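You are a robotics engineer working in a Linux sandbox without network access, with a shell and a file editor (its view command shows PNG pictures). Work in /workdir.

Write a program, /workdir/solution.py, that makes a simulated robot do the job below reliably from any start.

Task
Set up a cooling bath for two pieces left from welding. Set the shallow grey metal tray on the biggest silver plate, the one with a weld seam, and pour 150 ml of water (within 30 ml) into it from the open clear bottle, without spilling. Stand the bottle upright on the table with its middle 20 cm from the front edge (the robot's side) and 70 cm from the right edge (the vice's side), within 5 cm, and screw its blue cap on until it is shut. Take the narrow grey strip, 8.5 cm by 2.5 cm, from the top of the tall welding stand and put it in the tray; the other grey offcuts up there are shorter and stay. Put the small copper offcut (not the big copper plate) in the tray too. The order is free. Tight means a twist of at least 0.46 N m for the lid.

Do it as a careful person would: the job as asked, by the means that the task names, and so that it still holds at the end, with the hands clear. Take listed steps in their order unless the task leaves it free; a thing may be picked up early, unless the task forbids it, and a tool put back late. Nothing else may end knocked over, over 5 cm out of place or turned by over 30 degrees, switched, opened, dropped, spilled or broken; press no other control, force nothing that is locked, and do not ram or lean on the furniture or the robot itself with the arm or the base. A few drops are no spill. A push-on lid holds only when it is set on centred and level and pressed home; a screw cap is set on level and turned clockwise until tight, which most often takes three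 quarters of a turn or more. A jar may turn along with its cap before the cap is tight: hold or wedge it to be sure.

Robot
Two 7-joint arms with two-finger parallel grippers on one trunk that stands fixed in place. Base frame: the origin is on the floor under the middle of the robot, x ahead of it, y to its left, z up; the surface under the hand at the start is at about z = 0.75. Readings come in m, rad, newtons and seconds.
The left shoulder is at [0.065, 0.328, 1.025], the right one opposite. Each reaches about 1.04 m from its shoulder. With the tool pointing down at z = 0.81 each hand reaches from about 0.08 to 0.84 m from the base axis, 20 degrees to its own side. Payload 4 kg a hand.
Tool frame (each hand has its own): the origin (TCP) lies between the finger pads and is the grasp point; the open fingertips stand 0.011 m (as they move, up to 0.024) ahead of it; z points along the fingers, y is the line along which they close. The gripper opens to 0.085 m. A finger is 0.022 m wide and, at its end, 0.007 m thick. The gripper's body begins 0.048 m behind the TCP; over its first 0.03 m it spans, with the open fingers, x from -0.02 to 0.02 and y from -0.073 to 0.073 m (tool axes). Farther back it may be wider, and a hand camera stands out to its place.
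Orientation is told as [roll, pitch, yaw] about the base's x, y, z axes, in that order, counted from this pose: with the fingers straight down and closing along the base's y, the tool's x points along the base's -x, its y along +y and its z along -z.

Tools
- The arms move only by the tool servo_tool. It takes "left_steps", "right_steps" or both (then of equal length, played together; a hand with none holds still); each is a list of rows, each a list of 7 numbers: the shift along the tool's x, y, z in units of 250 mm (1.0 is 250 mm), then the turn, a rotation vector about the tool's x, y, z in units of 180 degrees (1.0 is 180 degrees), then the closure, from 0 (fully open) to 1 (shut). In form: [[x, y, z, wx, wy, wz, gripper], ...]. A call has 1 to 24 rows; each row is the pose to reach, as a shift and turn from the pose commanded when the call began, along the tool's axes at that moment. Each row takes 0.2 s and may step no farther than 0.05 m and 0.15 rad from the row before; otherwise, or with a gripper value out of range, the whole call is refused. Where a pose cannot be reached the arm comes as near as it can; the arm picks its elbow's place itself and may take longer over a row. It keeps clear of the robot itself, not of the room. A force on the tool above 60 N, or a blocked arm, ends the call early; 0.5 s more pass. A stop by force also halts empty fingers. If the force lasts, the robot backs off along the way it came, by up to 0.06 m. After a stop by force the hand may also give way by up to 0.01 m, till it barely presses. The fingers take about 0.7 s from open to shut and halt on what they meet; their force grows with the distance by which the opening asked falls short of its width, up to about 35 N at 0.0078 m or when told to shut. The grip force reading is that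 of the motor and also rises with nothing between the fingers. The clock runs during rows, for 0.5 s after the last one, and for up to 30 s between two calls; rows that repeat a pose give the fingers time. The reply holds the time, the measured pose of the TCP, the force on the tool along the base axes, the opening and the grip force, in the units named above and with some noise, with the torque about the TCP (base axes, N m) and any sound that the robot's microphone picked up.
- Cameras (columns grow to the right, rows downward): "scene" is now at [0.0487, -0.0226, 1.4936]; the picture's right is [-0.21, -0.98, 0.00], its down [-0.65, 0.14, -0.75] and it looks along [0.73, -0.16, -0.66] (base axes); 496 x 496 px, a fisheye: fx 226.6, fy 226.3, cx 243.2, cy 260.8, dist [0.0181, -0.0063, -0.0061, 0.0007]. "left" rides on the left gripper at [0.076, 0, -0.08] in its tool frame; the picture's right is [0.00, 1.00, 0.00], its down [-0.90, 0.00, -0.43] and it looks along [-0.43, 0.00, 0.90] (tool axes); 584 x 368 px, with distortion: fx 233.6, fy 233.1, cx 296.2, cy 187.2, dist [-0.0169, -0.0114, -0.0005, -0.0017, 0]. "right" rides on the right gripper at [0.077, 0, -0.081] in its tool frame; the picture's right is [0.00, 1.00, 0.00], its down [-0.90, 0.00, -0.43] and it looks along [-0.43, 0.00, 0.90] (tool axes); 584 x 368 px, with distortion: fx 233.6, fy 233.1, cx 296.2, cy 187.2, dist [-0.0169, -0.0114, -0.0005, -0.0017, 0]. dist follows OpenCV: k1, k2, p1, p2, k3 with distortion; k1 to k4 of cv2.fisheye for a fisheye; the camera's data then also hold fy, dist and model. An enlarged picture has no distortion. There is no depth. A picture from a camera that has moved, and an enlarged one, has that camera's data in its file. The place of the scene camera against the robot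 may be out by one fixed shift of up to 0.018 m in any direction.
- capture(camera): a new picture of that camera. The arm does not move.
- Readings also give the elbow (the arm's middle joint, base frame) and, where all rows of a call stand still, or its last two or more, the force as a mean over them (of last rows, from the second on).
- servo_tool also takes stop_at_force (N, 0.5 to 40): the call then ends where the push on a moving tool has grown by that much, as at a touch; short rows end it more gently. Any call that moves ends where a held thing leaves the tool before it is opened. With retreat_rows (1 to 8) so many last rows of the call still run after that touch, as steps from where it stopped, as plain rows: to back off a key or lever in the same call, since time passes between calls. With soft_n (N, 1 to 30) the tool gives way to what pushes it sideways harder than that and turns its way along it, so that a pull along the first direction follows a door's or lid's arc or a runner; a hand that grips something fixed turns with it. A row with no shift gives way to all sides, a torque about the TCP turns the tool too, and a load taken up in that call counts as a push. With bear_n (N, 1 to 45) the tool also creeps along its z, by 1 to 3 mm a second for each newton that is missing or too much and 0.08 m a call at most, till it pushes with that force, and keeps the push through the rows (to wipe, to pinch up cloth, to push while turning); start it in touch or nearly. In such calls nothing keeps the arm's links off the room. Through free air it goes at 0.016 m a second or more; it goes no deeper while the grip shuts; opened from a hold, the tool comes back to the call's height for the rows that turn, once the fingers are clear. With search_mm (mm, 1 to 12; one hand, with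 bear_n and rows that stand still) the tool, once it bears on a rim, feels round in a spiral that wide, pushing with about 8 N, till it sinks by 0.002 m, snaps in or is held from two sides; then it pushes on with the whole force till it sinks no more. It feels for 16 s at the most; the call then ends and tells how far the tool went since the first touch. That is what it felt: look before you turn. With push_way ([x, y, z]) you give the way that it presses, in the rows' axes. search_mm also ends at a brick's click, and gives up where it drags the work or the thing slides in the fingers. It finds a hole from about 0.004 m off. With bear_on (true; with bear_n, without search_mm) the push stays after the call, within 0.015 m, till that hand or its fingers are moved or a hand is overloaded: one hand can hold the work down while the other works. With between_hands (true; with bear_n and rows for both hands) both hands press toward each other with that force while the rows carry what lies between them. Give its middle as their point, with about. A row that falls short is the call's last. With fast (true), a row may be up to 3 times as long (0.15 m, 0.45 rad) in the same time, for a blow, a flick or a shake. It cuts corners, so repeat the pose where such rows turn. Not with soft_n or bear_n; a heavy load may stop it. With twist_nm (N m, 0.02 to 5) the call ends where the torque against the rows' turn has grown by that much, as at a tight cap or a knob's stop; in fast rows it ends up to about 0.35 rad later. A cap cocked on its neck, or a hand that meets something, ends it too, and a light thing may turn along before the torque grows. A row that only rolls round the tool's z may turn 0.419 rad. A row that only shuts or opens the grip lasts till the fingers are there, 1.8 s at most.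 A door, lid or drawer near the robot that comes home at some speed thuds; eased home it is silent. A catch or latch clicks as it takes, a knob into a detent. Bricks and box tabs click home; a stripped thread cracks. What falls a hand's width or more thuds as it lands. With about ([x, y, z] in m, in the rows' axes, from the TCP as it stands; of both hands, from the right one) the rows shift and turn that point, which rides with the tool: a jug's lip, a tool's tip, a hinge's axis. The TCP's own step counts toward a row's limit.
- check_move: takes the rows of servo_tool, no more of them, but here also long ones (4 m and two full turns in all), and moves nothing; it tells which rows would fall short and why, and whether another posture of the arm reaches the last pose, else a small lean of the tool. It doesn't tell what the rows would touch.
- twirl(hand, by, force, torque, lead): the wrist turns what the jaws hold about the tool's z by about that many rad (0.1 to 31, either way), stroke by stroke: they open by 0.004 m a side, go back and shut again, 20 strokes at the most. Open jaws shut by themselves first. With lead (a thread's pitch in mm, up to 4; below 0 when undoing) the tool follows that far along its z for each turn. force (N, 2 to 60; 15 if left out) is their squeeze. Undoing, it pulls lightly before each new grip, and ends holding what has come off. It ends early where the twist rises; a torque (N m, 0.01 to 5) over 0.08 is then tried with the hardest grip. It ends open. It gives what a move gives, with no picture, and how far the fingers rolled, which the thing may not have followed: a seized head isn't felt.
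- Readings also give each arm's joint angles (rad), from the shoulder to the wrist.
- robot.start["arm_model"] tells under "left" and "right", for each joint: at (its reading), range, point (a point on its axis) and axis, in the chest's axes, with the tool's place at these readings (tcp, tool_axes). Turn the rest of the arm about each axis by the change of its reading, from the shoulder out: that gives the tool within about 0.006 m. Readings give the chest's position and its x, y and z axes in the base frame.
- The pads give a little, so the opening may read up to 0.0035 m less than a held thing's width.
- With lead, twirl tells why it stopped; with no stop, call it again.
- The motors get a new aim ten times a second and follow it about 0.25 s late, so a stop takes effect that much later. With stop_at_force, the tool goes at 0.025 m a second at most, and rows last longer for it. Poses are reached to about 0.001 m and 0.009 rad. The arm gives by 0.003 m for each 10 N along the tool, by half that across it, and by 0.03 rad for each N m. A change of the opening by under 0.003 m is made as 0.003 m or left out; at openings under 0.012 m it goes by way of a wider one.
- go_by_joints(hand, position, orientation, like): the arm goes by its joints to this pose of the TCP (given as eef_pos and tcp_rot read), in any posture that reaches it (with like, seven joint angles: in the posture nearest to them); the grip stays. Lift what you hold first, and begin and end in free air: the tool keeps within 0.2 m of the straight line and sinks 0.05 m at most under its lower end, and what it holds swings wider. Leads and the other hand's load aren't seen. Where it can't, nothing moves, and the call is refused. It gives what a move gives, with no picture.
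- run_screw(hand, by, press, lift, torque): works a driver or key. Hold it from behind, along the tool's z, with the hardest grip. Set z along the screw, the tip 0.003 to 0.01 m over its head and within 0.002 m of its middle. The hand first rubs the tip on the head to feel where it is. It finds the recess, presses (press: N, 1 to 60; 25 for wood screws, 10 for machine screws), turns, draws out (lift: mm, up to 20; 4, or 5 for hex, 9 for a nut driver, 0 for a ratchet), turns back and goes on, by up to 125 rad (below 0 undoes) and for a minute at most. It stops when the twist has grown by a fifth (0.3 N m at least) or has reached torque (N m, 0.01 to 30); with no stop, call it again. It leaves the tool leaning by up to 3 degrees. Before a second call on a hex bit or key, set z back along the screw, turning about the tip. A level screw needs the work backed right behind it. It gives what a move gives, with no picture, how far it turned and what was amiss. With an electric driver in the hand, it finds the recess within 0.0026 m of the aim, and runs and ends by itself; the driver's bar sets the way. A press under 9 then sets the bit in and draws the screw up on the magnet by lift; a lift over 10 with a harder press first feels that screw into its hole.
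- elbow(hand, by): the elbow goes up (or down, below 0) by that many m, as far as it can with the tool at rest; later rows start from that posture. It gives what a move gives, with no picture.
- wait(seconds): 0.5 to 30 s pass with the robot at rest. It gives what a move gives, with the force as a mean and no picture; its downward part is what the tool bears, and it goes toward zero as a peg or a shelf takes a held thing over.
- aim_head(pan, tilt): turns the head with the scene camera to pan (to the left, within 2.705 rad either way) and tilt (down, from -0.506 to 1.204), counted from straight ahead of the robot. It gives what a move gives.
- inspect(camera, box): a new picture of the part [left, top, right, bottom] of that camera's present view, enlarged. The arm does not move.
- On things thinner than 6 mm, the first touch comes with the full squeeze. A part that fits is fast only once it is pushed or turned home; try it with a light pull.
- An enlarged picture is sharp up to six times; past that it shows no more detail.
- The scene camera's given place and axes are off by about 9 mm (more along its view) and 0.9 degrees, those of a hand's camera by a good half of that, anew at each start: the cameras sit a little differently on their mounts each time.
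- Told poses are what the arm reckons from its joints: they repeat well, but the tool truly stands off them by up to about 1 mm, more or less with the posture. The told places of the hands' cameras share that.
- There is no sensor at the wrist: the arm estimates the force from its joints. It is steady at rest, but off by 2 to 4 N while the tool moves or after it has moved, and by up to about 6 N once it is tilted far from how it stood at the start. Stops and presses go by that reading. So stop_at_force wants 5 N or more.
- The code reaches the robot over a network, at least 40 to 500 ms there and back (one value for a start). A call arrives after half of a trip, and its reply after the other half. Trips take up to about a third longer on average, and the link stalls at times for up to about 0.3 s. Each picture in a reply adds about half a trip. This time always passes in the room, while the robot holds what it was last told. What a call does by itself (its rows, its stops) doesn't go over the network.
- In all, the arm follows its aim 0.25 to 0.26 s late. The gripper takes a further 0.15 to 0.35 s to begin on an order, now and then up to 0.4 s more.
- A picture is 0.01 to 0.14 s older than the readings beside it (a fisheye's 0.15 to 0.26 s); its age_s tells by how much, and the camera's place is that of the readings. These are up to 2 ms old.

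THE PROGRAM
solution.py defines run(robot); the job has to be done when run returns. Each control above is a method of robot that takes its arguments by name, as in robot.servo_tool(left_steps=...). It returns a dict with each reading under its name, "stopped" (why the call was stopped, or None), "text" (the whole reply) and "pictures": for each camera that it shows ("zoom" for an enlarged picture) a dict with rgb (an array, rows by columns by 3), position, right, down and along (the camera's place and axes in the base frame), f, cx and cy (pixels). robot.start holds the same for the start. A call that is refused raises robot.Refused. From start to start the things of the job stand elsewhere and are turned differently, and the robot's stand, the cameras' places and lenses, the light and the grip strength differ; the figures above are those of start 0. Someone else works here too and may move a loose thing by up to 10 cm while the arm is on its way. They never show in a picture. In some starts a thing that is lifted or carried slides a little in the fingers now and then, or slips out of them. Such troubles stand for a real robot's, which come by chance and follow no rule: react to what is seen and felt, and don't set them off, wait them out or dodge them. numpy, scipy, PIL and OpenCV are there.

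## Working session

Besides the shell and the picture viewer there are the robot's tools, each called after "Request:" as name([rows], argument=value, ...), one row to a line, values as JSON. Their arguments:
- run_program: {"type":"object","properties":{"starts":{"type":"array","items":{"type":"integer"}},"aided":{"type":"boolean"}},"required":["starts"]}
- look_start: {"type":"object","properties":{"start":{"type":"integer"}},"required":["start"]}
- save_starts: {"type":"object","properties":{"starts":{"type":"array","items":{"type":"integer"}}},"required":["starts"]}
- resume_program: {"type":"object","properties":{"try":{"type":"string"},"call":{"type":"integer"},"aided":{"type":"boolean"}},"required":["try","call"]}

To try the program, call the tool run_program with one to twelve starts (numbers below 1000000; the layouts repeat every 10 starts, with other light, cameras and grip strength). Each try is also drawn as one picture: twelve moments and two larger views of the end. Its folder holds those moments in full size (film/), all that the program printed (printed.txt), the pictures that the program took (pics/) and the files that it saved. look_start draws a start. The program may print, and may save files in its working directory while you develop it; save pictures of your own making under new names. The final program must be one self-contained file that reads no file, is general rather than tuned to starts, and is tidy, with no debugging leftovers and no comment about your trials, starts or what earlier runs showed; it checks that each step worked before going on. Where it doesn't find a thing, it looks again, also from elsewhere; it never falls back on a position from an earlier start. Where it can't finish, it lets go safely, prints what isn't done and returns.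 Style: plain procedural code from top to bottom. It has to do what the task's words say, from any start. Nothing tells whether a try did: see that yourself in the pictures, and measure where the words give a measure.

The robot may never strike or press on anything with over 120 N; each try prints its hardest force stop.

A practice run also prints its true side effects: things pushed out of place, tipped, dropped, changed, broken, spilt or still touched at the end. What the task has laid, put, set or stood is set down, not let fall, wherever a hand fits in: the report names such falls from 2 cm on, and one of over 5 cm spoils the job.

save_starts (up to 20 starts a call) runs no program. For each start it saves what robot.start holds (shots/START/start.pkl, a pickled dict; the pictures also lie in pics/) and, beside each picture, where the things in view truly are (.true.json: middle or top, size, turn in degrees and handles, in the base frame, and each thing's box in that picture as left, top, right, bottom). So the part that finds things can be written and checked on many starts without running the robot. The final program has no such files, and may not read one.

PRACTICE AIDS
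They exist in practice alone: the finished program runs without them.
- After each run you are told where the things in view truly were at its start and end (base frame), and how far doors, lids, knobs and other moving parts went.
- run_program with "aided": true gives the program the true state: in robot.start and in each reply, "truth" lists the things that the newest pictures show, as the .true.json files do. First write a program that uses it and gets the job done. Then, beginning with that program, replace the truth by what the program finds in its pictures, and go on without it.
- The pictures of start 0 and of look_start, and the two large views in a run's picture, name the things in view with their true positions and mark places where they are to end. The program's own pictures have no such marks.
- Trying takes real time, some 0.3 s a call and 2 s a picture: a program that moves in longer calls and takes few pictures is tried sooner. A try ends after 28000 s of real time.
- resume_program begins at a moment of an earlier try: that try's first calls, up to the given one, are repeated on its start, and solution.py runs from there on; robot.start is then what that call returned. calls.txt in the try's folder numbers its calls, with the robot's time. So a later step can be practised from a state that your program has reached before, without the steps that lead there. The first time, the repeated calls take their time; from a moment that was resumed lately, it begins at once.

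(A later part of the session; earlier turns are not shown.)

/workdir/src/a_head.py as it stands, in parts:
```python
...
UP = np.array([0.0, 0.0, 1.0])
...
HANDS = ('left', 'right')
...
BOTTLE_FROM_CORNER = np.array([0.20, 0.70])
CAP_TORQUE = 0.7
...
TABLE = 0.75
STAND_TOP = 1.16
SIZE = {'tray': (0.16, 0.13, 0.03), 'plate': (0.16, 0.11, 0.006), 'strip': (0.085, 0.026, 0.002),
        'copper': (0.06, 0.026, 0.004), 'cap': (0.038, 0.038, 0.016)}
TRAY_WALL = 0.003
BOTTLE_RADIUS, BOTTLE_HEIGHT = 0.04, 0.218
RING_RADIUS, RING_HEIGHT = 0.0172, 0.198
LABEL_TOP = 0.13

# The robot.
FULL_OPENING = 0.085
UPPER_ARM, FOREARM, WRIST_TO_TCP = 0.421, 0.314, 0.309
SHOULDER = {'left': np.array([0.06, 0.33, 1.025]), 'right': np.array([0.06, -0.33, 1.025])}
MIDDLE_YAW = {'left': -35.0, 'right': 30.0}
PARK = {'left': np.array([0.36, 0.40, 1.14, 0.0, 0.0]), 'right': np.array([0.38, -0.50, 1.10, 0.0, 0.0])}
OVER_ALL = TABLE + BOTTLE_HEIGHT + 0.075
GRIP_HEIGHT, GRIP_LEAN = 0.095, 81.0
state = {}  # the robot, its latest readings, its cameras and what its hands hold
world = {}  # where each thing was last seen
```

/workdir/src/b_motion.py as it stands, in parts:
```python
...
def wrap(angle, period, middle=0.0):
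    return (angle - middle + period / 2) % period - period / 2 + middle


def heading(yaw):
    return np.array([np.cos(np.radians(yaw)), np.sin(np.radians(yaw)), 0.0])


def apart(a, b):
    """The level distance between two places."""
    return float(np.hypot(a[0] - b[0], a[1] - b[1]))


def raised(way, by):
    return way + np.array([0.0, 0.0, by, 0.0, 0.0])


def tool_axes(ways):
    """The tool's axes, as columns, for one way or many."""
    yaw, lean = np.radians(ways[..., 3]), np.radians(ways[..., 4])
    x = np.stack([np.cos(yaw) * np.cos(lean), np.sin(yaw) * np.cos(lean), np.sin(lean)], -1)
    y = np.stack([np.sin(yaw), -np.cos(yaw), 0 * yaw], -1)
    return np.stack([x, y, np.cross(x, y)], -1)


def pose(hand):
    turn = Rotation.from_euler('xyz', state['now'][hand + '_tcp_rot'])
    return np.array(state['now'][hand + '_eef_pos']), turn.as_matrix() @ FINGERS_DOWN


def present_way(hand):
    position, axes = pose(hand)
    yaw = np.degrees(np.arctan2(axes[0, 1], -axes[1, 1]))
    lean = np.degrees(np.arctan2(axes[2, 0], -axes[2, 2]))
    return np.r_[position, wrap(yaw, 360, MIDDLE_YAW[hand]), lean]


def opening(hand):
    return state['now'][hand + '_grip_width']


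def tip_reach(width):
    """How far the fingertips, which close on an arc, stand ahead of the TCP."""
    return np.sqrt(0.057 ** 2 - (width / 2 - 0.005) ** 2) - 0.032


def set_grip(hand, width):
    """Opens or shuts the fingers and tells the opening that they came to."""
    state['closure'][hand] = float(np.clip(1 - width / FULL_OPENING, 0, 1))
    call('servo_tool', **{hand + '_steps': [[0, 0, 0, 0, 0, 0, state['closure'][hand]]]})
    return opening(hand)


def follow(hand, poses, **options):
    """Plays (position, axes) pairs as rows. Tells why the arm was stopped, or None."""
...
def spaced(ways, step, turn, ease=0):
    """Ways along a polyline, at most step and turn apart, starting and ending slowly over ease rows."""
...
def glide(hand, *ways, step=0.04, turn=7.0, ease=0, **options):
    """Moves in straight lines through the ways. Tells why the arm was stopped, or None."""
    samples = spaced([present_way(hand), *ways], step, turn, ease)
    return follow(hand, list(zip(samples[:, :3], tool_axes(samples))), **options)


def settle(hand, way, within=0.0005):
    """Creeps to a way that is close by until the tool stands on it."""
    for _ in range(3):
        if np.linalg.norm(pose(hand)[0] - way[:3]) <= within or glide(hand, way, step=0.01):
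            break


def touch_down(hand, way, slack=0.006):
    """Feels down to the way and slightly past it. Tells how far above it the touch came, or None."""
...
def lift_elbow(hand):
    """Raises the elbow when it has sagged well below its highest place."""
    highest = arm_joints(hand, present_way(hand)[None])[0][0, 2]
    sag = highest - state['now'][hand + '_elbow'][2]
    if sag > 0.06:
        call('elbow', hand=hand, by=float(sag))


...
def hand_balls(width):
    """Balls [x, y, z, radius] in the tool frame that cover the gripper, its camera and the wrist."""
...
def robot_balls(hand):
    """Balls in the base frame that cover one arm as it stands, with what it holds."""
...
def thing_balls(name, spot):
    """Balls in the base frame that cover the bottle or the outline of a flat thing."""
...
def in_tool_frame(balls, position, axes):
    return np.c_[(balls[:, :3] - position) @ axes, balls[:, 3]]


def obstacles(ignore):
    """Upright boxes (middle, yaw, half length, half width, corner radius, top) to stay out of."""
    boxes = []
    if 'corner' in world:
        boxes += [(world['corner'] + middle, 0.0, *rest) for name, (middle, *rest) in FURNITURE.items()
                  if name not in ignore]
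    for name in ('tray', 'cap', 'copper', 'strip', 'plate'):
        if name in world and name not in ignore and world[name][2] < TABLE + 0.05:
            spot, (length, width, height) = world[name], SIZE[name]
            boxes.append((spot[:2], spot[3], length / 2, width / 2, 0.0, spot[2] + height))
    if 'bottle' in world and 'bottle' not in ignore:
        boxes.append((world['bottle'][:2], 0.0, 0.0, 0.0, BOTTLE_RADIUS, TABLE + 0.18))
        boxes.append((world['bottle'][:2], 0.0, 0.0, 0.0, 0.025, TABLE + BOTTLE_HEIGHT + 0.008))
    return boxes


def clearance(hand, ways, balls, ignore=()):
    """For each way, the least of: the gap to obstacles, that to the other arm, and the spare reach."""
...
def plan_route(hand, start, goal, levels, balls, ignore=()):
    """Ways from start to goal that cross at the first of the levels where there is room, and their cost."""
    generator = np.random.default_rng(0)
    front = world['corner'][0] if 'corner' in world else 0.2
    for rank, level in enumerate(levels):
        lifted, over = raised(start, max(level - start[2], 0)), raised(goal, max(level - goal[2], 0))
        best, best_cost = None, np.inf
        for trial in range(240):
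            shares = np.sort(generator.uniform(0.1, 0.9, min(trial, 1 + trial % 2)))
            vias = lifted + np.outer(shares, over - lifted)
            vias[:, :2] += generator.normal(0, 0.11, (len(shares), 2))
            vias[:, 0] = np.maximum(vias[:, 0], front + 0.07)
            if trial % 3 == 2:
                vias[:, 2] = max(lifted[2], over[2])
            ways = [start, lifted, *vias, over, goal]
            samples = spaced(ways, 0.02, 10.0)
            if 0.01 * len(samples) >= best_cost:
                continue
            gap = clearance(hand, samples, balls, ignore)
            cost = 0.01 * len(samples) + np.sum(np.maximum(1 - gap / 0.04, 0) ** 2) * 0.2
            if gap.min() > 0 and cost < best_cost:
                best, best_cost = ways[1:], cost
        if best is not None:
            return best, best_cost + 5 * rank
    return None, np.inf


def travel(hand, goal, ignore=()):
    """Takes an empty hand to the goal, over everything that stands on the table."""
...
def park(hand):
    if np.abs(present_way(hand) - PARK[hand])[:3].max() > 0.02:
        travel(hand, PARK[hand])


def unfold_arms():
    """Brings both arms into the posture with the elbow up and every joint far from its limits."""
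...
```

```bash
cd /workdir; python3 - <<'E'
s=open('src/a_head.py').read()
s=s.replace("""LABEL_TOP = 0.13
""","""LABEL_TOP = 0.13

# Parts of the table to keep out of: x and y ranges from its front right corner, and height.
KEEP_OUT = {'stand': ((0.345, 1.5), (1.165, 1.35), 0.44), 'jig': ((0.05, 0.30), (1.28, 1.56), 0.08),
            'tools': ((0.32, 1.5), (0.0, 0.545), 0.05), 'back': ((0.57, 1.5), (0.0, 1.2), 0.05)}
""")
open('src/a_head.py','w').write(s)
s=open('src/b_motion.py').read()
s=s.replace("""    if 'corner' in world:
        boxes += [(world['corner'] + middle, 0.0, *rest) for name, (middle, *rest) in FURNITURE.items()
                  if name not in ignore]
""","""    for name, (xs, ys, height) in KEEP_OUT.items():
        if name not in ignore:
            middle = on_table(np.mean(xs), np.mean(ys))[:2]
            boxes.append((middle, world['table'][3], np.ptp(xs) / 2, np.ptp(ys) / 2, 0.0, TABLE + height))
""")
s=s.replace("""    front = world['corner'][0] if 'corner' in world else 0.2
""","").replace("front + 0.07","world['table'][0] + 0.07")
s=s.replace("""def obstacles(ignore):""","""def on_table(from_front, from_right):
    \"\"\"The place on the table at these distances from its front and right edges.\"\"\"
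    table = world['table']
    return table[:3] + from_front * heading(table[3]) + from_right * heading(table[3] + 90)


def obstacles(ignore):""")
open('src/b_motion.py','w').write(s)
E
cat > src/c_camera.py <<'E'


# ---------------------------------------------------------------- pictures

def as_view(camera, picture):
    """A picture with its camera's data and with the balls that may hide things in it."""
    view = {key: picture[key] for key in ('rgb', 'f', 'cx', 'cy', 'fy', 'dist', 'model') if key in picture}
    axes = np.column_stack([picture['right'], picture['down'], picture['along']])
    view.update(camera=camera, position=np.array(picture['position']), axes=Rotation.from_matrix(axes).as_matrix(),
                robot=np.vstack([robot_balls(hand) for hand in HANDS]))
    if 'dist' in view:
        state['plain view'][camera] = (view, pose(camera) if camera in HANDS else None)
    return view


def look(camera):
    return as_view(camera, call('capture', camera=camera)['pictures'][camera])


def zoom(camera, point, radius):
    """An enlarged view of what lies within radius of the point."""
    view, then = state['plain view'][camera]
    if camera in HANDS:
        position, axes = pose(camera)
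        turn = axes @ then[1].T
        view = dict(view, position=position + turn @ (view['position'] - then[0]), axes=turn @ view['axes'])
    size = np.array(view['rgb'].shape[1::-1])
    rim = project(view, point[:3] + radius * np.vstack([np.eye(3), -np.eye(3)]))
    low, high = np.clip(rim.min(0), 0, size), np.clip(rim.max(0), 0, size)
    half = size / 2 * np.clip(((high - low) / size).max(), 1 / 6, 1)
    middle = np.clip((low + high) / 2, half, size - half)
    box = [int(round(v)) for v in (*(middle - half), *(middle + half))]
    return as_view(camera, call('inspect', camera=camera, box=box)['pictures']['zoom'])


def true_camera(view, fix=None):
    """The camera's place and axes with the correction for its mount."""
    fix = state['mount fix'][view['camera']] if fix is None else fix
    return view['position'] + view['axes'] @ fix[:3], view['axes'] @ Rotation.from_rotvec(fix[3:]).as_matrix()


def through_lens(view, x, y):
    """Where directions (x, y, 1) in the camera's axes land in the picture."""
    if view.get('model') == 'fisheye':
        k, r = view['dist'], np.hypot(x, y) + 1e-12
        t = np.arctan(r)
        scale = t * (1 + k[0] * t ** 2 + k[1] * t ** 4 + k[2] * t ** 6 + k[3] * t ** 8) / r
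        x, y = x * scale, y * scale
    elif 'dist' in view:
        k, r2 = view['dist'], np.minimum(x * x + y * y, 3.0)
        scale = 1 + k[0] * r2 + k[1] * r2 ** 2 + k[4] * r2 ** 3
        x, y = (x * scale + 2 * k[2] * x * y + k[3] * (r2 + 2 * x * x),
                y * scale + 2 * k[3] * x * y + k[2] * (r2 + 2 * y * y))
    return np.stack([view['f'] * x + view['cx'], view.get('fy', view['f']) * y + view['cy']], -1)


def project(view, points, fix=None):
    position, axes = true_camera(view, fix)
    local = (points - position) @ axes
    depth = np.maximum(local[..., 2], 0.05 * np.linalg.norm(local, axis=-1))
    return through_lens(view, local[..., 0] / depth, local[..., 1] / depth)


def onto_level(view, pixels, z):
    """The points at height z that the pixels show."""
    xy = (pixels - [view['cx'], view['cy']]) / view['f']
    for _ in range(25):
        xy = xy + (pixels - through_lens(view, xy[..., 0], xy[..., 1])) / view['f']
    position, axes = true_camera(view)
    rays = np.concatenate([xy, np.ones_like(xy[..., :1])], -1) @ axes.T
    return position + rays * (z - position[2]) / np.minimum(rays[..., 2:], -1e-6)


def sample(view, points):
    """The colours that a sheet of points has in the view, and which of them lie in the picture."""
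    pixels = project(view, points).astype(np.float32)
    image = view['rgb'].astype(np.float32)
    shrink = np.median(np.linalg.norm(np.diff(pixels[::8], axis=1), axis=-1))
    if shrink > 1.3:
        image = cv2.GaussianBlur(image, (0, 0), min(0.4 * shrink, 4.0))
    inside = np.all((pixels > 2) & (pixels < np.array(image.shape[1::-1]) - 3), axis=-1)
    return cv2.remap(image, pixels, None, cv2.INTER_CUBIC, borderMode=cv2.BORDER_REPLICATE), inside


def hidden(view, points, balls):
    """Which of the points lie behind one of the balls."""
    position = true_camera(view)[0]
    rays = points - position
    length = np.linalg.norm(rays, axis=-1, keepdims=True)
    offsets = balls[:, :3] - position
    keep = np.linalg.norm(offsets, axis=1) > balls[:, 3] + 0.015
    offsets, radii = offsets[keep], balls[keep, 3]
    along = (rays / length) @ offsets.T
    miss = np.sum(offsets ** 2, axis=1) - along ** 2
    return np.any((miss < radii ** 2) & (along > 0) & (along < length), axis=-1)


def level_sheet(middle, half, step, yaw=0.0):
    """A level grid of points round the middle; columns run along the heading yaw."""
    u, v = (np.arange(-round(h / step), round(h / step) + 1) * step for h in half)
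    return middle[:3] + u[None, :, None] * heading(yaw) + v[:, None, None] * heading(yaw + 90)


def from_above(view, sheet, balls=None):
    """The view's colours on a level sheet, and where it has a free sight of it."""
    image, inside = sample(view, sheet)
    balls = view['robot'] if balls is None else np.vstack([view['robot'], balls])
    covered = hidden(view, sheet[::4, ::4], balls).astype(np.uint8)
    covered = cv2.resize(cv2.dilate(covered, np.ones((2, 2), np.uint8)), inside.shape[::-1])
    return image, inside & (covered == 0)
E
cat > src/e_steps.py <<'E'


# ---------------------------------------------------------------- the steps of the job

def survey():
    """Looks over the table with every camera, calibrates them and finds the things."""
    views = [as_view(camera, state['robot'].start['pictures'][camera]) for camera in HANDS]
    unfold_arms()
    call('aim_head', pan=0.0, tilt=0.95)
    views += [look('scene'), look('left'), look('right')] + overview()
    tours = {'left': [(0.36, 0.18, 1.08, -20, 20), (0.42, 0.08, 1.05, -110, 15), (0.33, 0.15, 1.05, 50, 5)],
             'right': [(0.42, -0.55, 1.06, -50, 25), (0.50, -0.20, 1.05, 10, 20), (0.38, -0.12, 1.05, 110, 15)]}
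    for hand in HANDS:
        for way in tours[hand]:
            glide(hand, np.array(way, float))
            views.append(look(hand))
        glide(hand, PARK[hand])
    calibrate(views)
    world['table'] = find_table(views)
    for name in ('bottle', 'tray', 'plate', 'cap', 'copper'):
        spot = find(name, views)
        if spot is not None:
            world[name] = spot
    for name in ('bottle', 'tray', 'plate', 'cap', 'copper'):
        if name not in world:
            search(name)


def overview():
    """Enlarged views of the table's near half from the head."""
    return [zoom('scene', np.array([0.45, y, TABLE]), 0.3) for y in (-0.3, 0.14)]


def search(name):
    """Finds a thing anew: from the head, and then with the hands from other sides."""
    views = overview()
    for hand, way in (('right', (0.45, -0.22, 1.06, 10, 20)), ('left', (0.40, 0.12, 1.06, -40, 20)),
                      ('right', (0.36, -0.15, 1.06, 110, 15)), ('left', (0.36, 0.10, 1.06, -120, 15))):
        if len(state['load'][hand]) == 0:
            travel(hand, np.array(way, float))
            views.append(look(hand))
            park(hand)
            spot = find(name, views)
            if spot is not None:
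                world[name] = spot
                return
    raise RuntimeError('the %s is not to be seen' % name)


def check_from_head(name):
    """Looks whether a thing has been moved, takes its new spot if so, and tells whether it has."""
    spot = find(name, [zoom('scene', world[name] + [0, 0, 0.1 * (name == 'bottle'), 0], 0.2)], near=world[name])
    moved = spot is not None and apart(spot, world[name]) > 0.012
    if moved:
        world[name] = spot
    return moved


def yaws_for(hand, yaw, period=180):
    """The headings within the wrist's range that equal yaw but for multiples of the period."""
    options = wrap(yaw, period, MIDDLE_YAW[hand]) + period * np.arange(-2, 3)
    return [float(option) for option in options if abs(option - MIDDLE_YAW[hand]) < 170]


def pinch_way(point, yaw, lean, width):
    """The way at which the lowest corner of the fingertips is at the point."""
    axes = tool_axes(np.array([0, 0, 0, yaw, lean], float))
    return np.r_[point - axes[:, 2] * tip_reach(width) + axes[:, 0] * 0.011 * (lean > 0), yaw, lean]


def viewpoint(way):
    """A way above a grip from which the hand camera sees past the fingers."""
    return way + np.r_[0.075 * UP - 0.02 * heading(way[3]), 0, 0]


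def approach_gap(hand, way, width, ignore):
    """The clearance on the way down to a grip."""
    column = spaced([raised(viewpoint(way), max(OVER_ALL - way[2] - 0.075, 0)), viewpoint(way), raised(way, 0.02), way], 0.02, 10)
    return clearance(hand, column, hand_balls(width), ignore).min()


def take_hold(hand, name):
    """Notes that the hand now carries the thing."""
    position, axes = pose(hand)
    state['load'][hand] = in_tool_frame(thing_balls(name, world[name]), position, axes)


def let_go(hand, width):
    set_grip(hand, width)
    state['load'][hand] = np.zeros((0, 4))


def carry(hand, goal, levels, width, ignore, step=0.02):
    """Takes the hand with its load to the goal. Tells whether the load is still in it."""
    balls = np.vstack([hand_balls(width), state['load'][hand]])
    for _ in range(3):
        ways = plan_route(hand, present_way(hand), goal, levels, balls, ignore)[0]
        if ways is None:
            break
        glide(hand, *ways, step=step, turn=5.0, ease=3)
        if opening(hand) < width - max(0.3 * width, 0.0012):
            return False
        if np.linalg.norm(pose(hand)[0] - goal[:3]) < 0.01:
            return True
    raise RuntimeError('the %s hand has no free way with its load' % hand)


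def find_strip_on_stand():
    """Looks at the stand's top from several sides until the strip is found."""
    (front, _), sides, _ = KEEP_OUT['stand']
    middle = on_table(front + 0.12, np.mean(sides)) + (STAND_TOP - TABLE) * UP
    views = []
    for shift, yaw, lean in (((-0.16, 0.0), 0, 42), ((-0.15, -0.11), 20, 38), ((-0.15, 0.06), -25, 38)):
        travel('left', np.r_[middle[:2] + shift, STAND_TOP + 0.125, yaw, lean])
        views.append(zoom('left', middle, 0.12))
        spot = find('strip', views, near=np.r_[middle, 0]) if len(views) > 1 else None
        if spot is not None:
            world['strip'] = spot
            return
    search('strip')


def piece_grips(name, attempt):
    """The ways to pinch a flat piece by its long edges, best first, as (hand, way, drop-off way)."""
    spot, width = world[name], SIZE[name][1]
    on_stand = spot[2] > TABLE + 0.1
    options = []
    for hand in HANDS:
        for yaw in yaws_for(hand, spot[3]):
            for lean in (0, 10, 20, 30, 40):
                back = (0.018, 0.026, 0.008)[attempt % 3] if on_stand else 0.0
                way = pinch_way(spot[:3] - back * heading(yaw), yaw, lean, width)
                gap = approach_gap(hand, way, width + 0.012, (name, 'plate', 'arm', *(['stand'] * on_stand)))
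                drop, drop_gap = drop_way(hand, name, way)
                if min(gap, drop_gap) > 0:
                    merit = min(gap, 0.03) + min(drop_gap, 0.02) - 0.0003 * lean - 0.00005 * abs(drop[3] - yaw)
                    options.append((merit, hand, way))
    return [option[1:] for option in sorted(options, key=lambda option: -option[0])]


def drop_way(hand, name, grip):
    """Where the hand lays a piece that it took at the way grip into the tray, and the clearance there."""
    tray, other = world['tray'], world.get('copper' if name == 'strip' else 'strip')
    best, best_merit, best_gap = None, -np.inf, -1.0
    for side in (-1, 1):
        bed = tray[:3] + side * 0.021 * heading(tray[3] + 90) + TRAY_WALL * UP
        for yaw in yaws_for(hand, tray[3]):
            turn = Rotation.from_euler('z', yaw - grip[3], degrees=True)
            way = np.r_[bed + turn.apply(grip[:3] - world[name][:3]), yaw, grip[4]]
            gap = approach_gap(hand, way, SIZE[name][1] + 0.012, ('tray', 'strip', 'copper', 'plate', 'arm'))
            merit = min(gap, 0.02) - 0.00005 * abs(yaw - grip[3]) - (other is not None and apart(bed, other) < 0.025)
            if gap > 0 and merit > best_merit:
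                best, best_merit, best_gap = way, merit, gap
    return best, best_gap


def in_tray(name):
    """Whether the piece was last seen lying on the tray's floor."""
    offset = world[name][:3] - world['tray'][:3]
    return (abs(offset @ heading(world['tray'][3])) < 0.065 and abs(offset @ heading(world['tray'][3] + 90)) < 0.055
            and abs(offset[2]) < 0.015)


def look_closely(hand, name):
    """Looks at a thing below the hand. Tells whether it lies about where it was thought to."""
    before = world[name]
    spot = find(name, [look(hand), zoom(hand, before, SIZE[name][0] / 2 + 0.025)], near=before)
    if spot is None:
        travel(hand, raised(present_way(hand), 0.12), ignore=(name,))
        spot = find(name, [look(hand)], near=before)
    if spot is None:
        park(hand)
        find_strip_on_stand() if before[2] > TABLE + 0.1 else search(name)
        return False
    world[name] = spot
    return apart(spot, before) < 0.012 and (name == 'cap' or abs(wrap(spot[3] - before[3], 180)) < 10)


def fetch_piece(name):
    """Puts the strip or the copper offcut into the tray."""
    width = SIZE[name][1]
    misses = 0
    for _ in range(10):
        if in_tray(name):
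            return
        on_stand = world[name][2] > TABLE + 0.1
        ignore = (name, 'plate', *(['stand'] * on_stand))
        check_from_head('bottle')
        check_from_head('tray')
        grips = piece_grips(name, misses)
        if not grips:
            move_bottle_aside()
            continue
        hand, way = grips[0]
        park('left' if hand == 'right' else 'right')
        set_grip(hand, width + (0.008 if on_stand else 0.012))
        travel(hand, viewpoint(way), ignore=(name, 'plate'))
        if not look_closely(hand, name):
            continue
        grips = [g for h, g in piece_grips(name, misses) if h == hand and abs(g[3] - way[3]) < 15 and g[4] == way[4]]
        if not grips:
            continue
        way = grips[0]
        glide(hand, raised(way, 0.035))
        settle(hand, raised(way, 0.035))
        glide(hand, raised(way, 0.005), step=0.005, stop_at_force=10)
        above = touch_down(hand, way)
        if above is not None and above < 0.0025:
            glide(hand, raised(present_way(hand), 0.0006))
            set_grip(hand, 0)
        if not width - 0.004 < opening(hand) < width + 0.003:
            misses += 1
            set_grip(hand, width + 0.012)
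            glide(hand, raised(present_way(hand), 0.04), viewpoint(way), step=0.02)
            continue
        grip = present_way(hand)
        take_hold(hand, name)
        if lay_in_tray(hand, name, grip, on_stand):
            look_closely(hand, name)
        else:
            let_go(hand, width + 0.012)
            park(hand)
            find_strip_on_stand() if on_stand else search(name)
    raise RuntimeError('the %s is not in the tray' % name)


def lay_in_tray(hand, name, grip, on_stand):
    """Carries a piece that the hand has just gripped to the tray and sets it down. Tells whether it got there."""
    width = SIZE[name][1]
    glide(hand, raised(grip, 0.05), step=0.01, ease=2)
    if opening(hand) < width / 2:
        return False
    if on_stand:
        edge = on_table(KEEP_OUT['stand'][0][0] - 0.11, KEEP_OUT['stand'][1][0] - 0.03)
        glide(hand, np.r_[edge[:2], grip[2] + 0.05, grip[3:]], step=0.02, ease=3)
    for _ in range(4):
        check_from_head('bottle')
        drop = drop_way(hand, name, grip)[0]
        if drop is None or opening(hand) < width / 2:
            break
        if not carry(hand, raised(drop, 0.05), [TABLE + 0.08, OVER_ALL], width, (name, 'plate')):
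            return False
        before = world['tray']
        seen = find('tray', [look(hand), zoom('scene', before, 0.2)], near=before)
        world['tray'] = before if seen is None else seen
        if apart(world['tray'], before) < 0.01 and abs(wrap(world['tray'][3] - before[3], 180)) < 10:
            glide(hand, raised(drop, 0.014), step=0.01)
            touch_down(hand, drop)
            let_go(hand, width + 0.010)
            turn = Rotation.from_euler('z', drop[3] - grip[3], degrees=True)
            world[name] = np.r_[drop[:3] - turn.apply(grip[:3] - world[name][:3]), drop[3]]
            glide(hand, raised(drop, 0.04), viewpoint(drop), step=0.02)
            return True
    if opening(hand) < width / 2:
        return False
    raise RuntimeError('the %s cannot be laid in the tray' % name)


def wall_way(tray, wall, yaw):
    """The way that pinches the middle of a tray's wall; wall is its heading from the tray's long side."""
    reach = SIZE['tray'][1 if wall % 180 else 0] / 2 - TRAY_WALL / 2
    return pinch_way(tray[:3] + reach * heading(tray[3] + wall) + 0.009 * UP, yaw, 0, TRAY_WALL)


def tray_moves(hand, bed):
    """Ways to take the tray by a wall and set it on the bed, best first, as (wall, grip, set-down way)."""
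    tray, ignore, options = world['tray'], ('tray', 'plate', 'strip', 'copper', 'arm'), []
    for wall in (90, 270, 0, 180):
        for yaw in yaws_for(hand, tray[3] + wall + 90):
            grip = wall_way(tray, wall, yaw)
            gap = approach_gap(hand, grip, 0.025, ignore)
            load = in_tool_frame(thing_balls('tray', tray), grip[:3], tool_axes(grip))
            for end_yaw in yaws_for(hand, bed[3] + wall + 90):
                end = wall_way(np.r_[bed[:3], tray[3] + end_yaw - yaw], wall, end_yaw)
                end_gap = min(approach_gap(hand, end, 0.02, ignore),
                              clearance(hand, end, load, ignore + ('tools', 'back'))[0])
                if min(gap, end_gap) > 0:
                    merit = (min(gap, 0.03) + min(end_gap, 0.03) - 0.0001 * abs(end_yaw - yaw)
                             - 0.015 * (wall % 180 == 0))
                    options.append((merit, wall, grip, end, load))
    ranked = []
    for merit, wall, grip, end, load in sorted(options, key=lambda option: -option[0])[:4]:
        cost = plan_route(hand, raised(grip, 0.035), raised(end, 0.03), [TABLE, OVER_ALL],
                          np.vstack([hand_balls(TRAY_WALL), load]), ignore)[1]
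        if np.isfinite(cost):
            ranked.append((cost - 20 * merit, wall, grip, end))
    return [option[1:] for option in sorted(ranked, key=lambda option: option[0])]


def plate_top():
    return world['plate'] + [0, 0, SIZE['plate'][2], 0]


def tray_on_plate():
    return apart(world['tray'], world['plate']) < 0.02


def move_tray():
    """Sets the tray, with what lies in it, on the welded plate."""
    for _ in range(10):
        if tray_on_plate():
            return
        check_from_head('bottle')
        check_from_head('plate')
        hand, bed = 'right', plate_top()
        moves = tray_moves(hand, bed)
        if not moves and apart(world['tray'], SHOULDER['right']) > 0.66:
            hand, bed = 'left', np.r_[on_table(0.17, 1.04), world['tray'][3]]
            moves = tray_moves(hand, bed)
        if not moves:
            move_bottle_aside()
            continue
        wall, grip, end = moves[0]
        park('left' if hand == 'right' else 'right')
        set_grip(hand, 0.025)
        travel(hand, viewpoint(grip), ignore=('tray',))
        before = world['tray']
        if not look_closely(hand, 'tray'):
            continue
        turned = wrap(world['tray'][3] - before[3], 180)
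        world['tray'][3] = before[3] + turned
        grip = wall_way(world['tray'], wall, grip[3] + turned)
        glide(hand, raised(grip, 0.03))
        if glide(hand, grip, step=0.005, stop_at_force=8) or not 0.001 < set_grip(hand, 0) < 0.007:
            set_grip(hand, 0.025)
            glide(hand, raised(present_way(hand), 0.04), viewpoint(grip), step=0.02)
            continue
        take_hold(hand, 'tray')
        set_tray_down(hand, wall, grip, end, bed)
        let_go(hand, 0.02)
        glide(hand, raised(present_way(hand), 0.04), viewpoint(present_way(hand)), step=0.02)
        look_closely(hand, 'tray')
        for name in ('strip', 'copper'):
            world[name][:3] = world['tray'][:3] + TRAY_WALL * UP
    raise RuntimeError('the tray is not on the plate')


def set_tray_down(hand, wall, grip, end, bed):
    """Carries the gripped tray low over the table and sets it on the bed, unless it is lost on the way."""
    ignore, width = ('tray', 'plate', 'strip', 'copper'), opening(hand)
    offset = world['tray'][3] - grip[3]
    glide(hand, raised(grip, 0.035), step=0.01, ease=2)
    held = opening(hand) > width - 0.0012
    for _ in range(3):
        check_from_head('bottle')
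        held = held and carry(hand, raised(end, 0.03), [TABLE, OVER_ALL], width, ignore, step=0.015)
        if not held:
            break
        glide(hand, raised(end, 0.012), step=0.01)
        touch_down(hand, end, slack=0.01)
        break
    here = present_way(hand)
    reach = SIZE['tray'][1 if wall % 180 else 0] / 2 - TRAY_WALL / 2
    world['tray'] = np.r_[(here[:3] - reach * heading(here[3] + offset + wall))[:2], bed[2] if held else TABLE, here[3] + offset]


def bottle_way(place, yaw):
    """The way at which the left hand, coming from the side, has a bottle that stands at the place."""
    return np.r_[place[:3] + GRIP_HEIGHT * UP - 0.002 * heading(yaw), yaw, GRIP_LEAN]


def drawn_back(way, by):
    return way - np.r_[by * heading(way[3]), 0, 0]


def side_heading(place, extra=lambda way: []):
    """The heading from which the left hand best gets at a bottle that stands at the place."""
    best, best_merit = None, -np.inf
    for yaw in range(-145, -40, 5):
        way = bottle_way(place, yaw)
        back = drawn_back(way, 0.075)
        gap = clearance('left', spaced([raised(back, 0.2), back, way], 0.02, 10), hand_balls(FULL_OPENING), ('bottle', 'arm')).min()
        merit = min(gap, 0.04) - 0.0002 * abs(yaw + 95)
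        if gap > 0 and merit > best_merit:
            best, best_merit = float(yaw), merit
    return best


def turn_sideways():
    """Turns the left hand level, high over the table, with its elbow up."""
    if present_way('left')[4] < 60:
        travel('left', np.array([0.42, -0.02, 1.10, -44.0, 0.0]))
        glide('left', np.array([0.50, -0.10, 1.08, -44.0, GRIP_LEAN]))
        lift_elbow('left')
        glide('left', np.array([0.42, -0.12, 1.08, -90.0, GRIP_LEAN]))
        lift_elbow('left')


def take_bottle():
    """Grips the standing bottle from the side with the left hand."""
    park('right')
    set_grip('left', FULL_OPENING)
    turn_sideways()
    for _ in range(8):
        check_from_head('bottle')
        yaw = side_heading(world['bottle'])
        if yaw is None:
            break
        way = bottle_way(world['bottle'], yaw)
        travel('left', raised(drawn_back(way, 0.085), 0.07))
        spot = find('bottle', [look('left'), zoom('left', world['bottle'] + [0, 0, RING_HEIGHT, 0], 0.035)], near=world['bottle'])
        if spot is None:
            travel('left', raised(present_way('left'), 0.15))
            search('bottle')
            continue
        moved, world['bottle'] = apart(spot, world['bottle']), spot
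        if moved > 0.012:
            continue
        way = bottle_way(spot, yaw)
        glide('left', drawn_back(way, 0.06), step=0.02)
        if check_from_head('bottle'):
            continue
        settle('left', drawn_back(way, 0.04))
        glide('left', way, step=0.004)
        if 0.072 < set_grip('left', 0) < 0.083:
            take_hold('left', 'bottle')
            return
        set_grip('left', FULL_OPENING)
        glide('left', drawn_back(way, 0.085), step=0.01)
    raise RuntimeError('the bottle could not be gripped')


def move_bottle(way):
    """Carries the upright bottle, low over the table, to the way."""
    if present_way('left')[2] < TABLE + GRIP_HEIGHT + 0.02:
        glide('left', raised(present_way('left'), 0.024), step=0.006, ease=2)
    if not carry('left', way, [TABLE, TABLE + GRIP_HEIGHT + 0.05], 0.077, ('bottle', 'plate'), step=0.012):
        raise RuntimeError('the bottle slipped out of the hand')


def stand_bottle(place):
    """Stands the bottle that the left hand has at the place, and keeps hold of it."""
    way = bottle_way(place, side_heading(place))
    move_bottle(raised(way, 0.024))
    touch_down('left', way, slack=0.015)
    world['bottle'] = np.r_[pose('left')[0][:2] + 0.002 * heading(way[3])[:2], TABLE, 0]


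def leave_bottle():
    let_go('left', FULL_OPENING)
    glide('left', drawn_back(present_way('left'), 0.075), step=0.008, ease=2)
    glide('left', raised(present_way('left'), 0.21))


def move_bottle_aside():
    raise RuntimeError('no room')


def tipped(way, side, tilt, nod=0.0):
    """The tool pose that tips the bottle about the TCP, to the hand's left (side 1) or right (-1)."""
    turn = Rotation.from_rotvec(np.radians(-side * tilt) * heading(way[3]))
    foot = (GRIP_HEIGHT + 0.003) * np.cos(np.radians(tilt)) + BOTTLE_RADIUS * abs(np.sin(np.radians(tilt)))
    height = max(TABLE + 0.028 + foot, TABLE + 0.11)
    return np.r_[way[:2], height], turn.as_matrix() @ tool_axes(way + [0, 0, 0, 0, nod])


def tip_bottle(way, side, start, end, rate):
    """Tips the bottle from one tilt to another by rate degrees a row."""
    tilts = spaced([[0, 0, 0, start, 0], [0, 0, 0, end, 0]], 1, rate, ease=2)[:, 3]
    stopped = follow('left', [tipped(way, side, tilt) for tilt in tilts])
    if stopped:
        raise RuntimeError('tipping the bottle was stopped: ' + stopped)


def pouring_way():
    """Where the left hand holds the bottle so that its mouth comes over the tray, and the side it tips to."""
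    best, best_merit = None, -np.inf
    for yaw in range(-130, -35, 5):
        way = bottle_way(world['tray'][:3] - 0.14 * heading(yaw + 90), yaw)
        way[2] = tipped(way, 1, 0)[0][2]
        balls = np.vstack([hand_balls(0.08), state['load']['left']])
        gap = clearance('left', way, balls, ('bottle', 'plate', 'arm'))[0]
        merit = min(gap, 0.03) - 0.0002 * abs(yaw + 80)
        if gap > 0 and merit > best_merit:
            best, best_merit = way, merit
    if best is None:
        raise RuntimeError('there is no room to pour')
    return best, 1


def pour():
    way, side = pouring_way()
    move_bottle(way)
    lift_elbow('left')
    pour_measured(way, side)


def cap_grips():
    """The ways to pinch the cap with the right hand, best first."""
    options = []
    for yaw in range(-90, 151, 15):
        way = pinch_way(world['cap'][:3] + 0.003 * UP, yaw, 0, SIZE['cap'][0])
        gap = approach_gap('right', way, 0.055, ('cap', 'plate'))
        if gap > 0:
            options.append((min(gap, 0.025) - 0.0001 * abs(yaw - 30), way))
    return [way for _, way in sorted(options, key=lambda option: -option[0])]


def screw_cap_on():
    """Fetches the cap with the right hand and screws it on while the left hand holds the bottle."""
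    width = SIZE['cap'][0]
    for _ in range(8):
        grips = cap_grips()
        if not grips:
            raise RuntimeError('the cap cannot be reached')
        way = grips[0]
        set_grip('right', 0.055)
        travel('right', viewpoint(way), ignore=('cap',))
        if not look_closely('right', 'cap'):
            continue
        way = pinch_way(world['cap'][:3] + 0.003 * UP, way[3], 0, width)
        glide('right', raised(way, 0.025))
        settle('right', raised(way, 0.025))
        if glide('right', way, step=0.005, stop_at_force=8) or not width - 0.004 < set_grip('right', 0) < width + 0.002:
            set_grip('right', 0.055)
            glide('right', raised(present_way('right'), 0.04), viewpoint(way), step=0.02)
            continue
        take_hold('right', 'cap')
        glide('right', raised(way, 0.03), step=0.01, ease=2)
        if opening('right') > width / 2 and seat_cap():
            break
        let_go('right', 0.055)
        park('right')
        search('cap')
    else:
        raise RuntimeError('the cap is not on the bottle')
    for _ in range(3):
        reply = call('twirl', hand='right', by=12, force=25, torque=CAP_TORQUE, lead=3)
        if 'torque' in (reply['stopped'] or ''):
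            break
    let_go('right', 0.06)
    glide('right', raised(present_way('right'), 0.06), step=0.02)
    world['cap'] = world['bottle'] + [0, 0, BOTTLE_HEIGHT, 0]


def seat_cap():
    """Sets the cap that the right hand holds on the bottle's neck. Tells whether it is still held."""
    width = SIZE['cap'][0]
    lip = world['bottle'][:3] + BOTTLE_HEIGHT * UP
    rings = []
    for yaw in (90.0, -10.0):
        way = np.r_[lip + 0.06 * UP - 0.035 * heading(yaw), yaw, 0]
        if not carry('right', way, [TABLE], width, ('cap',)):
            return False
        rings.append(zoom('right', lip, 0.05))
    ring = find_ring(rings, lip)
    way = np.r_[ring + 0.055 * UP, -10.0, 0]
    glide('right', way, step=0.01)
    held = cap_in_hand(zoom('right', way[:3] - 0.02 * UP, 0.03))
    way[:3] = ring + (BOTTLE_HEIGHT - RING_HEIGHT - 0.009) * UP - held
    glide('right', raised(way, 0.014), step=0.01)
    settle('right', raised(way, 0.014), 0.0003)
    above = touch_down('right', way)
    print('cap touch', above)
    call('servo_tool', right_steps=[[0, 0, 0, 0, 0, 0, 1.0]] * 4, bear_n=6)
    call('servo_tool', right_steps=[[0, 0, 0, 0, 0, 0.04 * (i + 1), 1.0] for i in range(6)], bear_n=6, twist_nm=CAP_TORQUE)
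    return True


def run(robot):
    state.update({'robot': robot, 'now': dict(robot.start), 'closure': {'left': 0.0, 'right': 0.0}, 'plain view': {},
                  'load': {hand: np.zeros((0, 4)) for hand in HANDS},
                  'mount fix': {camera: np.zeros(6) for camera in (*HANDS, 'scene')}})
    world.clear()
    survey()
    find_strip_on_stand()
    fetch_piece('strip')
    fetch_piece('copper')
    move_tray()
    take_bottle()
    pour()
    stand_bottle(on_table(*BOTTLE_FROM_CORNER))
    screw_cap_on()
    park('right')
    leave_bottle()
E
cat > dev/shim.py <<'E'


# ======== development only
import pickle
TRUE = {'sample tray': 'tray', 'welded sample plate': 'plate', 'water bottle': 'bottle', 'run-off strip': 'strip', 'copper offcut': 'copper', 'lid': 'cap', 'welding table': 'table'}
LOG = {'truth': {}, 'views': [], 'finds': []}
def spot_of(t):
    n = TRUE[t['name']]; yaw = t['yaw'] + (90 if t['size'][1] > t['size'][0] else 0)
    if n == 'table': return np.array([t['centre'][0] - 1.493 / 2, t['centre'][1] - 1.547 / 2, 0.75, 0.0])
    return np.array([*t['centre'][:2], t['centre'][2] - t['size'][2] / 2, yaw], float)
def note_truth(reply):
    for t in reply.get('truth', []):
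        if t['name'] in TRUE:
            n = TRUE[t['name']]; old = LOG['truth'].get(n)
            if old and (np.abs(np.array(old['centre']) - t['centre']).max() > 0.002 or abs(old['tilt'] - t['tilt']) > 1): print('   truth', state['now'].get('clock'), n, t['centre'], t['yaw'], t['tilt'])
            LOG['truth'][n] = t
_call = call
def call(tool, **a):
    r = _call(tool, **a); note_truth(r); LOG['n'] = LOG.get('n', 0) + 1
    if 'clock' in r:
        h = a.get('hand') or ('left' if 'left_steps' in a else 'right')
        ex = [l for l in r['text'].split('\n') if not l.startswith(('left', 'right', 'chest', 'head', 'clock', 'stopped'))]
        print(LOG['n'], r['clock'], tool[:5], h[0], len(a.get(h + '_steps', [])), np.round(present_way(h), 4).tolist()[:3], np.round(present_way(h)[3:], 1), 'w', r[h + '_grip_width'], 'Fz', r[h + '_force'][2], 'q', np.round(r[h + '_joint angles'], 1).tolist(), 'ez', r[h + '_elbow'][2], (r['stopped'] or '')[:75], ex or '')
    return r
_as_view = as_view
def as_view(camera, picture):
    v = _as_view(camera, picture); v['truth'] = dict(LOG['truth']); v['id'] = len(LOG['views']); v['call'] = LOG.get('n', 0)
    v['tool'] = {h: pose(h) for h in HANDS}; v['width'] = {h: opening(h) for h in HANDS}
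    LOG['views'].append(v); return v
def traced(name):
    f = globals()[name]
    def g(*a, **k):
        print('>>', name, [x for x in a if isinstance(x, (str, int, float))]); return f(*a, **k)
    globals()[name] = g
for _n in ('survey', 'search', 'find_strip_on_stand', 'fetch_piece', 'lay_in_tray', 'move_tray', 'set_tray_down', 'take_bottle', 'pour', 'stand_bottle', 'screw_cap_on', 'seat_cap', 'leave_bottle', 'move_bottle_aside'):
    if _n in globals(): traced(_n)
_run = run
def run(robot):
    state['now'] = {}; note_truth(robot.start)
    try: _run(robot)
    finally:
        for v in LOG['views']: v['rgb'] = cv2.imencode('.png', v['rgb'])[1]
        LOG['fix'] = state['mount fix']
        pickle.dump(LOG, open('log.pkl', 'wb'))
E
cat > dev/truthfind.py <<'E'
def calibrate(views): pass
def find_table(views): return spot_of(LOG['truth']['table'])
def find(name, views, near=None):
    t = LOG['truth'].get(name)
    LOG['finds'].append(dict(name=name, views=[v['id'] for v in views], near=None if near is None else np.array(near), world={k: v.copy() for k, v in world.items()}, truth=t))
    return None if t is None else spot_of(t)
def find_ring(views, near):
    LOG['finds'].append(dict(name='ring', views=[v['id'] for v in views], near=near, truth=LOG['truth']['bottle']))
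    return spot_of(LOG['truth']['bottle'])[:3] + RING_HEIGHT * UP
def cap_in_hand(view):
    LOG['finds'].append(dict(name='held cap', views=[view['id']], truth=LOG['truth']['cap']))
    return spot_of(LOG['truth']['cap'])[:3] - pose('right')[0]
def level_views(way, side):
    vs = []
    for a, b in ((0, 0), (0, 20), (20, -20)):
        if a != b: tip_bottle(way, side, a, b, 2.5)
        call('wait', seconds=2)
        p, R = pose('left'); vs.append(zoom('left', p + R @ [0.01, 0, 0], 0.045))
    look('left'); zoom('scene', way[:3], 0.14)
    tip_bottle(way, side, -20, 0, 2.5)
    LOG['finds'].append(dict(name='level', views=[v['id'] for v in vs], truth=LOG['truth']['bottle']))
def pour_measured(way, side):
    level_views(way, side)
    tip_bottle(way, side, 0, 55, 3.0)
    tip_bottle(way, side, 55, 86, 0.6)
    call('wait', seconds=7); zoom('scene', way[:3] + [0.08, 0, -0.03], 0.16)
    tip_bottle(way, side, 86, 0, 3.0)
    level_views(way, side)
E
cat src/a_head.py src/b_motion.py src/c_camera.py src/e_steps.py dev/truthfind.py dev/shim.py > solution.py; python3 -c "exec(open('solution.py').read())"
```

```text
(no output)
```

Request:
run_program(starts=[1], aided=true)

```text
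start 1: the program crashed; ended at 63 s after 30 calls; force stops 0; side effects: none; picture: runs/007_start1/film.png
truly, at the start (base frame, m): sample tray middle [0.331, 0.083, 0.765], turned 64.0 degrees; welded sample plate middle [0.695, -0.24, 0.753], turned 89.0 degrees; water bottle middle [0.39, -0.207, 0.859], turned -127.0 degrees; welding table middle [0.997, -0.126, 0.375], turned -90.0 degrees; run-off strip middle [0.672, 0.297, 1.161], turned -90.0 degrees; copper offcut middle [0.282, -0.067, 0.752], turned -12.0 degrees; stainless shim middle [0.667, 0.375, 1.161], turned -76.0 degrees; air valve middle [0.49, 0.441, 0.814], turned to 0.0 degrees (shut 0.0, open 90.0); jig lever middle [0.38, 0.551, 0.819], turned to 0.0 degrees (shut 0.0, open 90.0); lid middle [0.47, -0.32, 0.758], turned -90.0 degrees; steel offcut middle [0.765, 0.307, 1.162], turned -86.0 degrees; scouring pad middle [0.61, -0.39, 0.761]
truly, at the end (base frame, m): sample tray middle [0.331, 0.083, 0.765], turned 64.0 degrees; welded sample plate middle [0.695, -0.24, 0.753], turned 89.0 degrees; water bottle middle [0.39, -0.207, 0.859], turned -127.0 degrees; welding table middle [0.997, -0.126, 0.375], turned -90.0 degrees; run-off strip middle [0.672, 0.297, 1.161], turned -90.0 degrees; copper offcut middle [0.282, -0.067, 0.752], turned -12.0 degrees; stainless shim middle [0.667, 0.375, 1.161], turned -76.0 degrees; steel offcut middle [0.765, 0.307, 1.162], turned -86.0 degrees; steel offcut middle [0.825, 0.314, 1.161], turned -88.0 degrees; steel offcut middle [0.909, 0.302, 1.161], turned -92.0 degrees; steel offcut middle [0.907, 0.328, 1.161], turned -87.0 degrees; lid middle [0.47, -0.32, 0.758], turned -90.0 degrees; marker pen middle [0.59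, -0.57, 0.759], turned -75.0 degrees; scouring pad middle [0.61, -0.39, 0.761]
truly, parts that move: air valve turns from 0 (shut) to 90 (open) degrees: 0 at the start, 0 to 0 on the way, 0 at the end; jig lever turns from 0 (shut) to 90 (open) degrees: 0 at the start, 0 to 0 on the way, 0 at the end; vice screw handle turns from 0 (shut) to 2448 (open) degrees: 0 at the start, 0 to 0 on the way, 0 at the end; vice jaw slides from 0 (shut) to 34 (open) mm: 0 at the start, 0 to 0 on the way, 0 at the end
5, 1.1602] [0.  0.1] w 0.0851 Fz 2.0 q [-0.1, -0.1, -0.1, 1.6, -0.0, 1.7, 0.0] ez 1.4429  
6 25.7 servo r 5 [0.3797, -0.5008, 1.0998] [0.  0.1] w 0.0851 Fz 0.7 q [-0.3, 0.1, 0.2, 1.6, -0.0, 1.5, 0.5] ez 1.443  
7 27.1 aim_h r 0 [0.3797, -0.5008, 1.0998] [-0.   0.1] w 0.0851 Fz 1.1 q [-0.3, 0.1, 0.2, 1.6, -0.0, 1.5, 0.5] ez 1.443  
13 31.0 servo l 6 [0.36, 0.1791, 1.0801] [-19.9  19.9] w 0.0851 Fz 1.0 q [-0.4, -0.2, -0.7, 2.0, -0.2, 1.0, 0.1] ez 1.4329  
15 34.8 servo l 13 [0.4198, 0.0799, 1.0512] [-110.2   15.6] w 0.0851 Fz 0.7 q [-0.1, 0.4, -0.8, 1.5, -0.0, 1.3, 1.3] ez 1.4171  
17 40.6 servo l 23 [0.3302, 0.1506, 1.0501] [50.1  5.2] w 0.0851 Fz -0.1 q [0.2, 0.1, -0.5, 1.8, 0.1, 1.3, -1.6] ez 1.4449  
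19 43.8 servo l 8 [0.3593, 0.4004, 1.1394] [0.1 0.1] w 0.0851 Fz 0.2 q [-0.2, -0.0, 0.1, 1.6, -0.0, 1.6, 0.2] ez 1.445  
20 46.2 servo r 8 [0.4206, -0.5497, 1.0595] [-50.  25.] w 0.0851 Fz 2.1 q [-0.2, 0.0, 0.2, 1.9, 0.3, 0.8, -0.6] ez 1.4462  
22 49.3 servo r 9 [0.4991, -0.1991, 1.0496] [10.  19.5] w 0.0851 Fz 0.0 q [0.2, 0.1, -0.2, 1.8, 0.1, 0.9, -0.2] ez 1.441  
24 53.5 servo r 15 [0.3799, -0.1205, 1.0503] [110.   15.5] w 0.0851 Fz 1.6 q [-0.0, 0.2, -0.4, 1.7, -0.2, 1.3, 1.6] ez 1.438  
26 57.9 servo r 16 [0.3802, -0.5006, 1.1025] [-0.1 -0.2] w 0.0851 Fz -0.2 q [-0.4, 0.1, 0.1, 1.5, -0.0, 1.5, 0.5] ez 1.4429  
>> find_strip_on_stand []
27 60.0 servo l 7 [0.5564, 0.3572, 1.2849] [-0.2 41.8] w 0.0851 Fz -1.4 q [-0.1, -0.0, 0.0, 1.4, -0.1, 1.1, 0.1] ez 1.4452  
29 62.3 servo l 3 [0.5652, 0.2483, 1.2846] [20.2 38.4] w 0.0851 Fz 0.1 q [0.3, 0.1, -0.1, 1.2, 0.5, 1.4, -0.8] ez 1.4421  
>> fetch_piece ['strip']
Traceback (most recent call last):
  File "solution.py", line 1101, in run
    try: _run(robot)
         ~~~~^^^^^^^
  File "solution.py", line 1025, in run
    fetch_piece('strip')
    ~~~~~~~~~~~^^^^^^^^^
  File "solution.py", line 1094, in g
    print('>>', name, [x for x in a if isinstance(x, (str, int, float))]); return f(*a, **k)
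                                                                                  ~^^^^^^^^^
  File "solution.py", line 645, in fetch_piece
    ignore = (name, 'plate', *(['stand'] * on_stand))
                               ~~~~~~~~~~^~~~~~~~~~
TypeError: can't multiply sequence by non-int of type 'numpy.bool'
```

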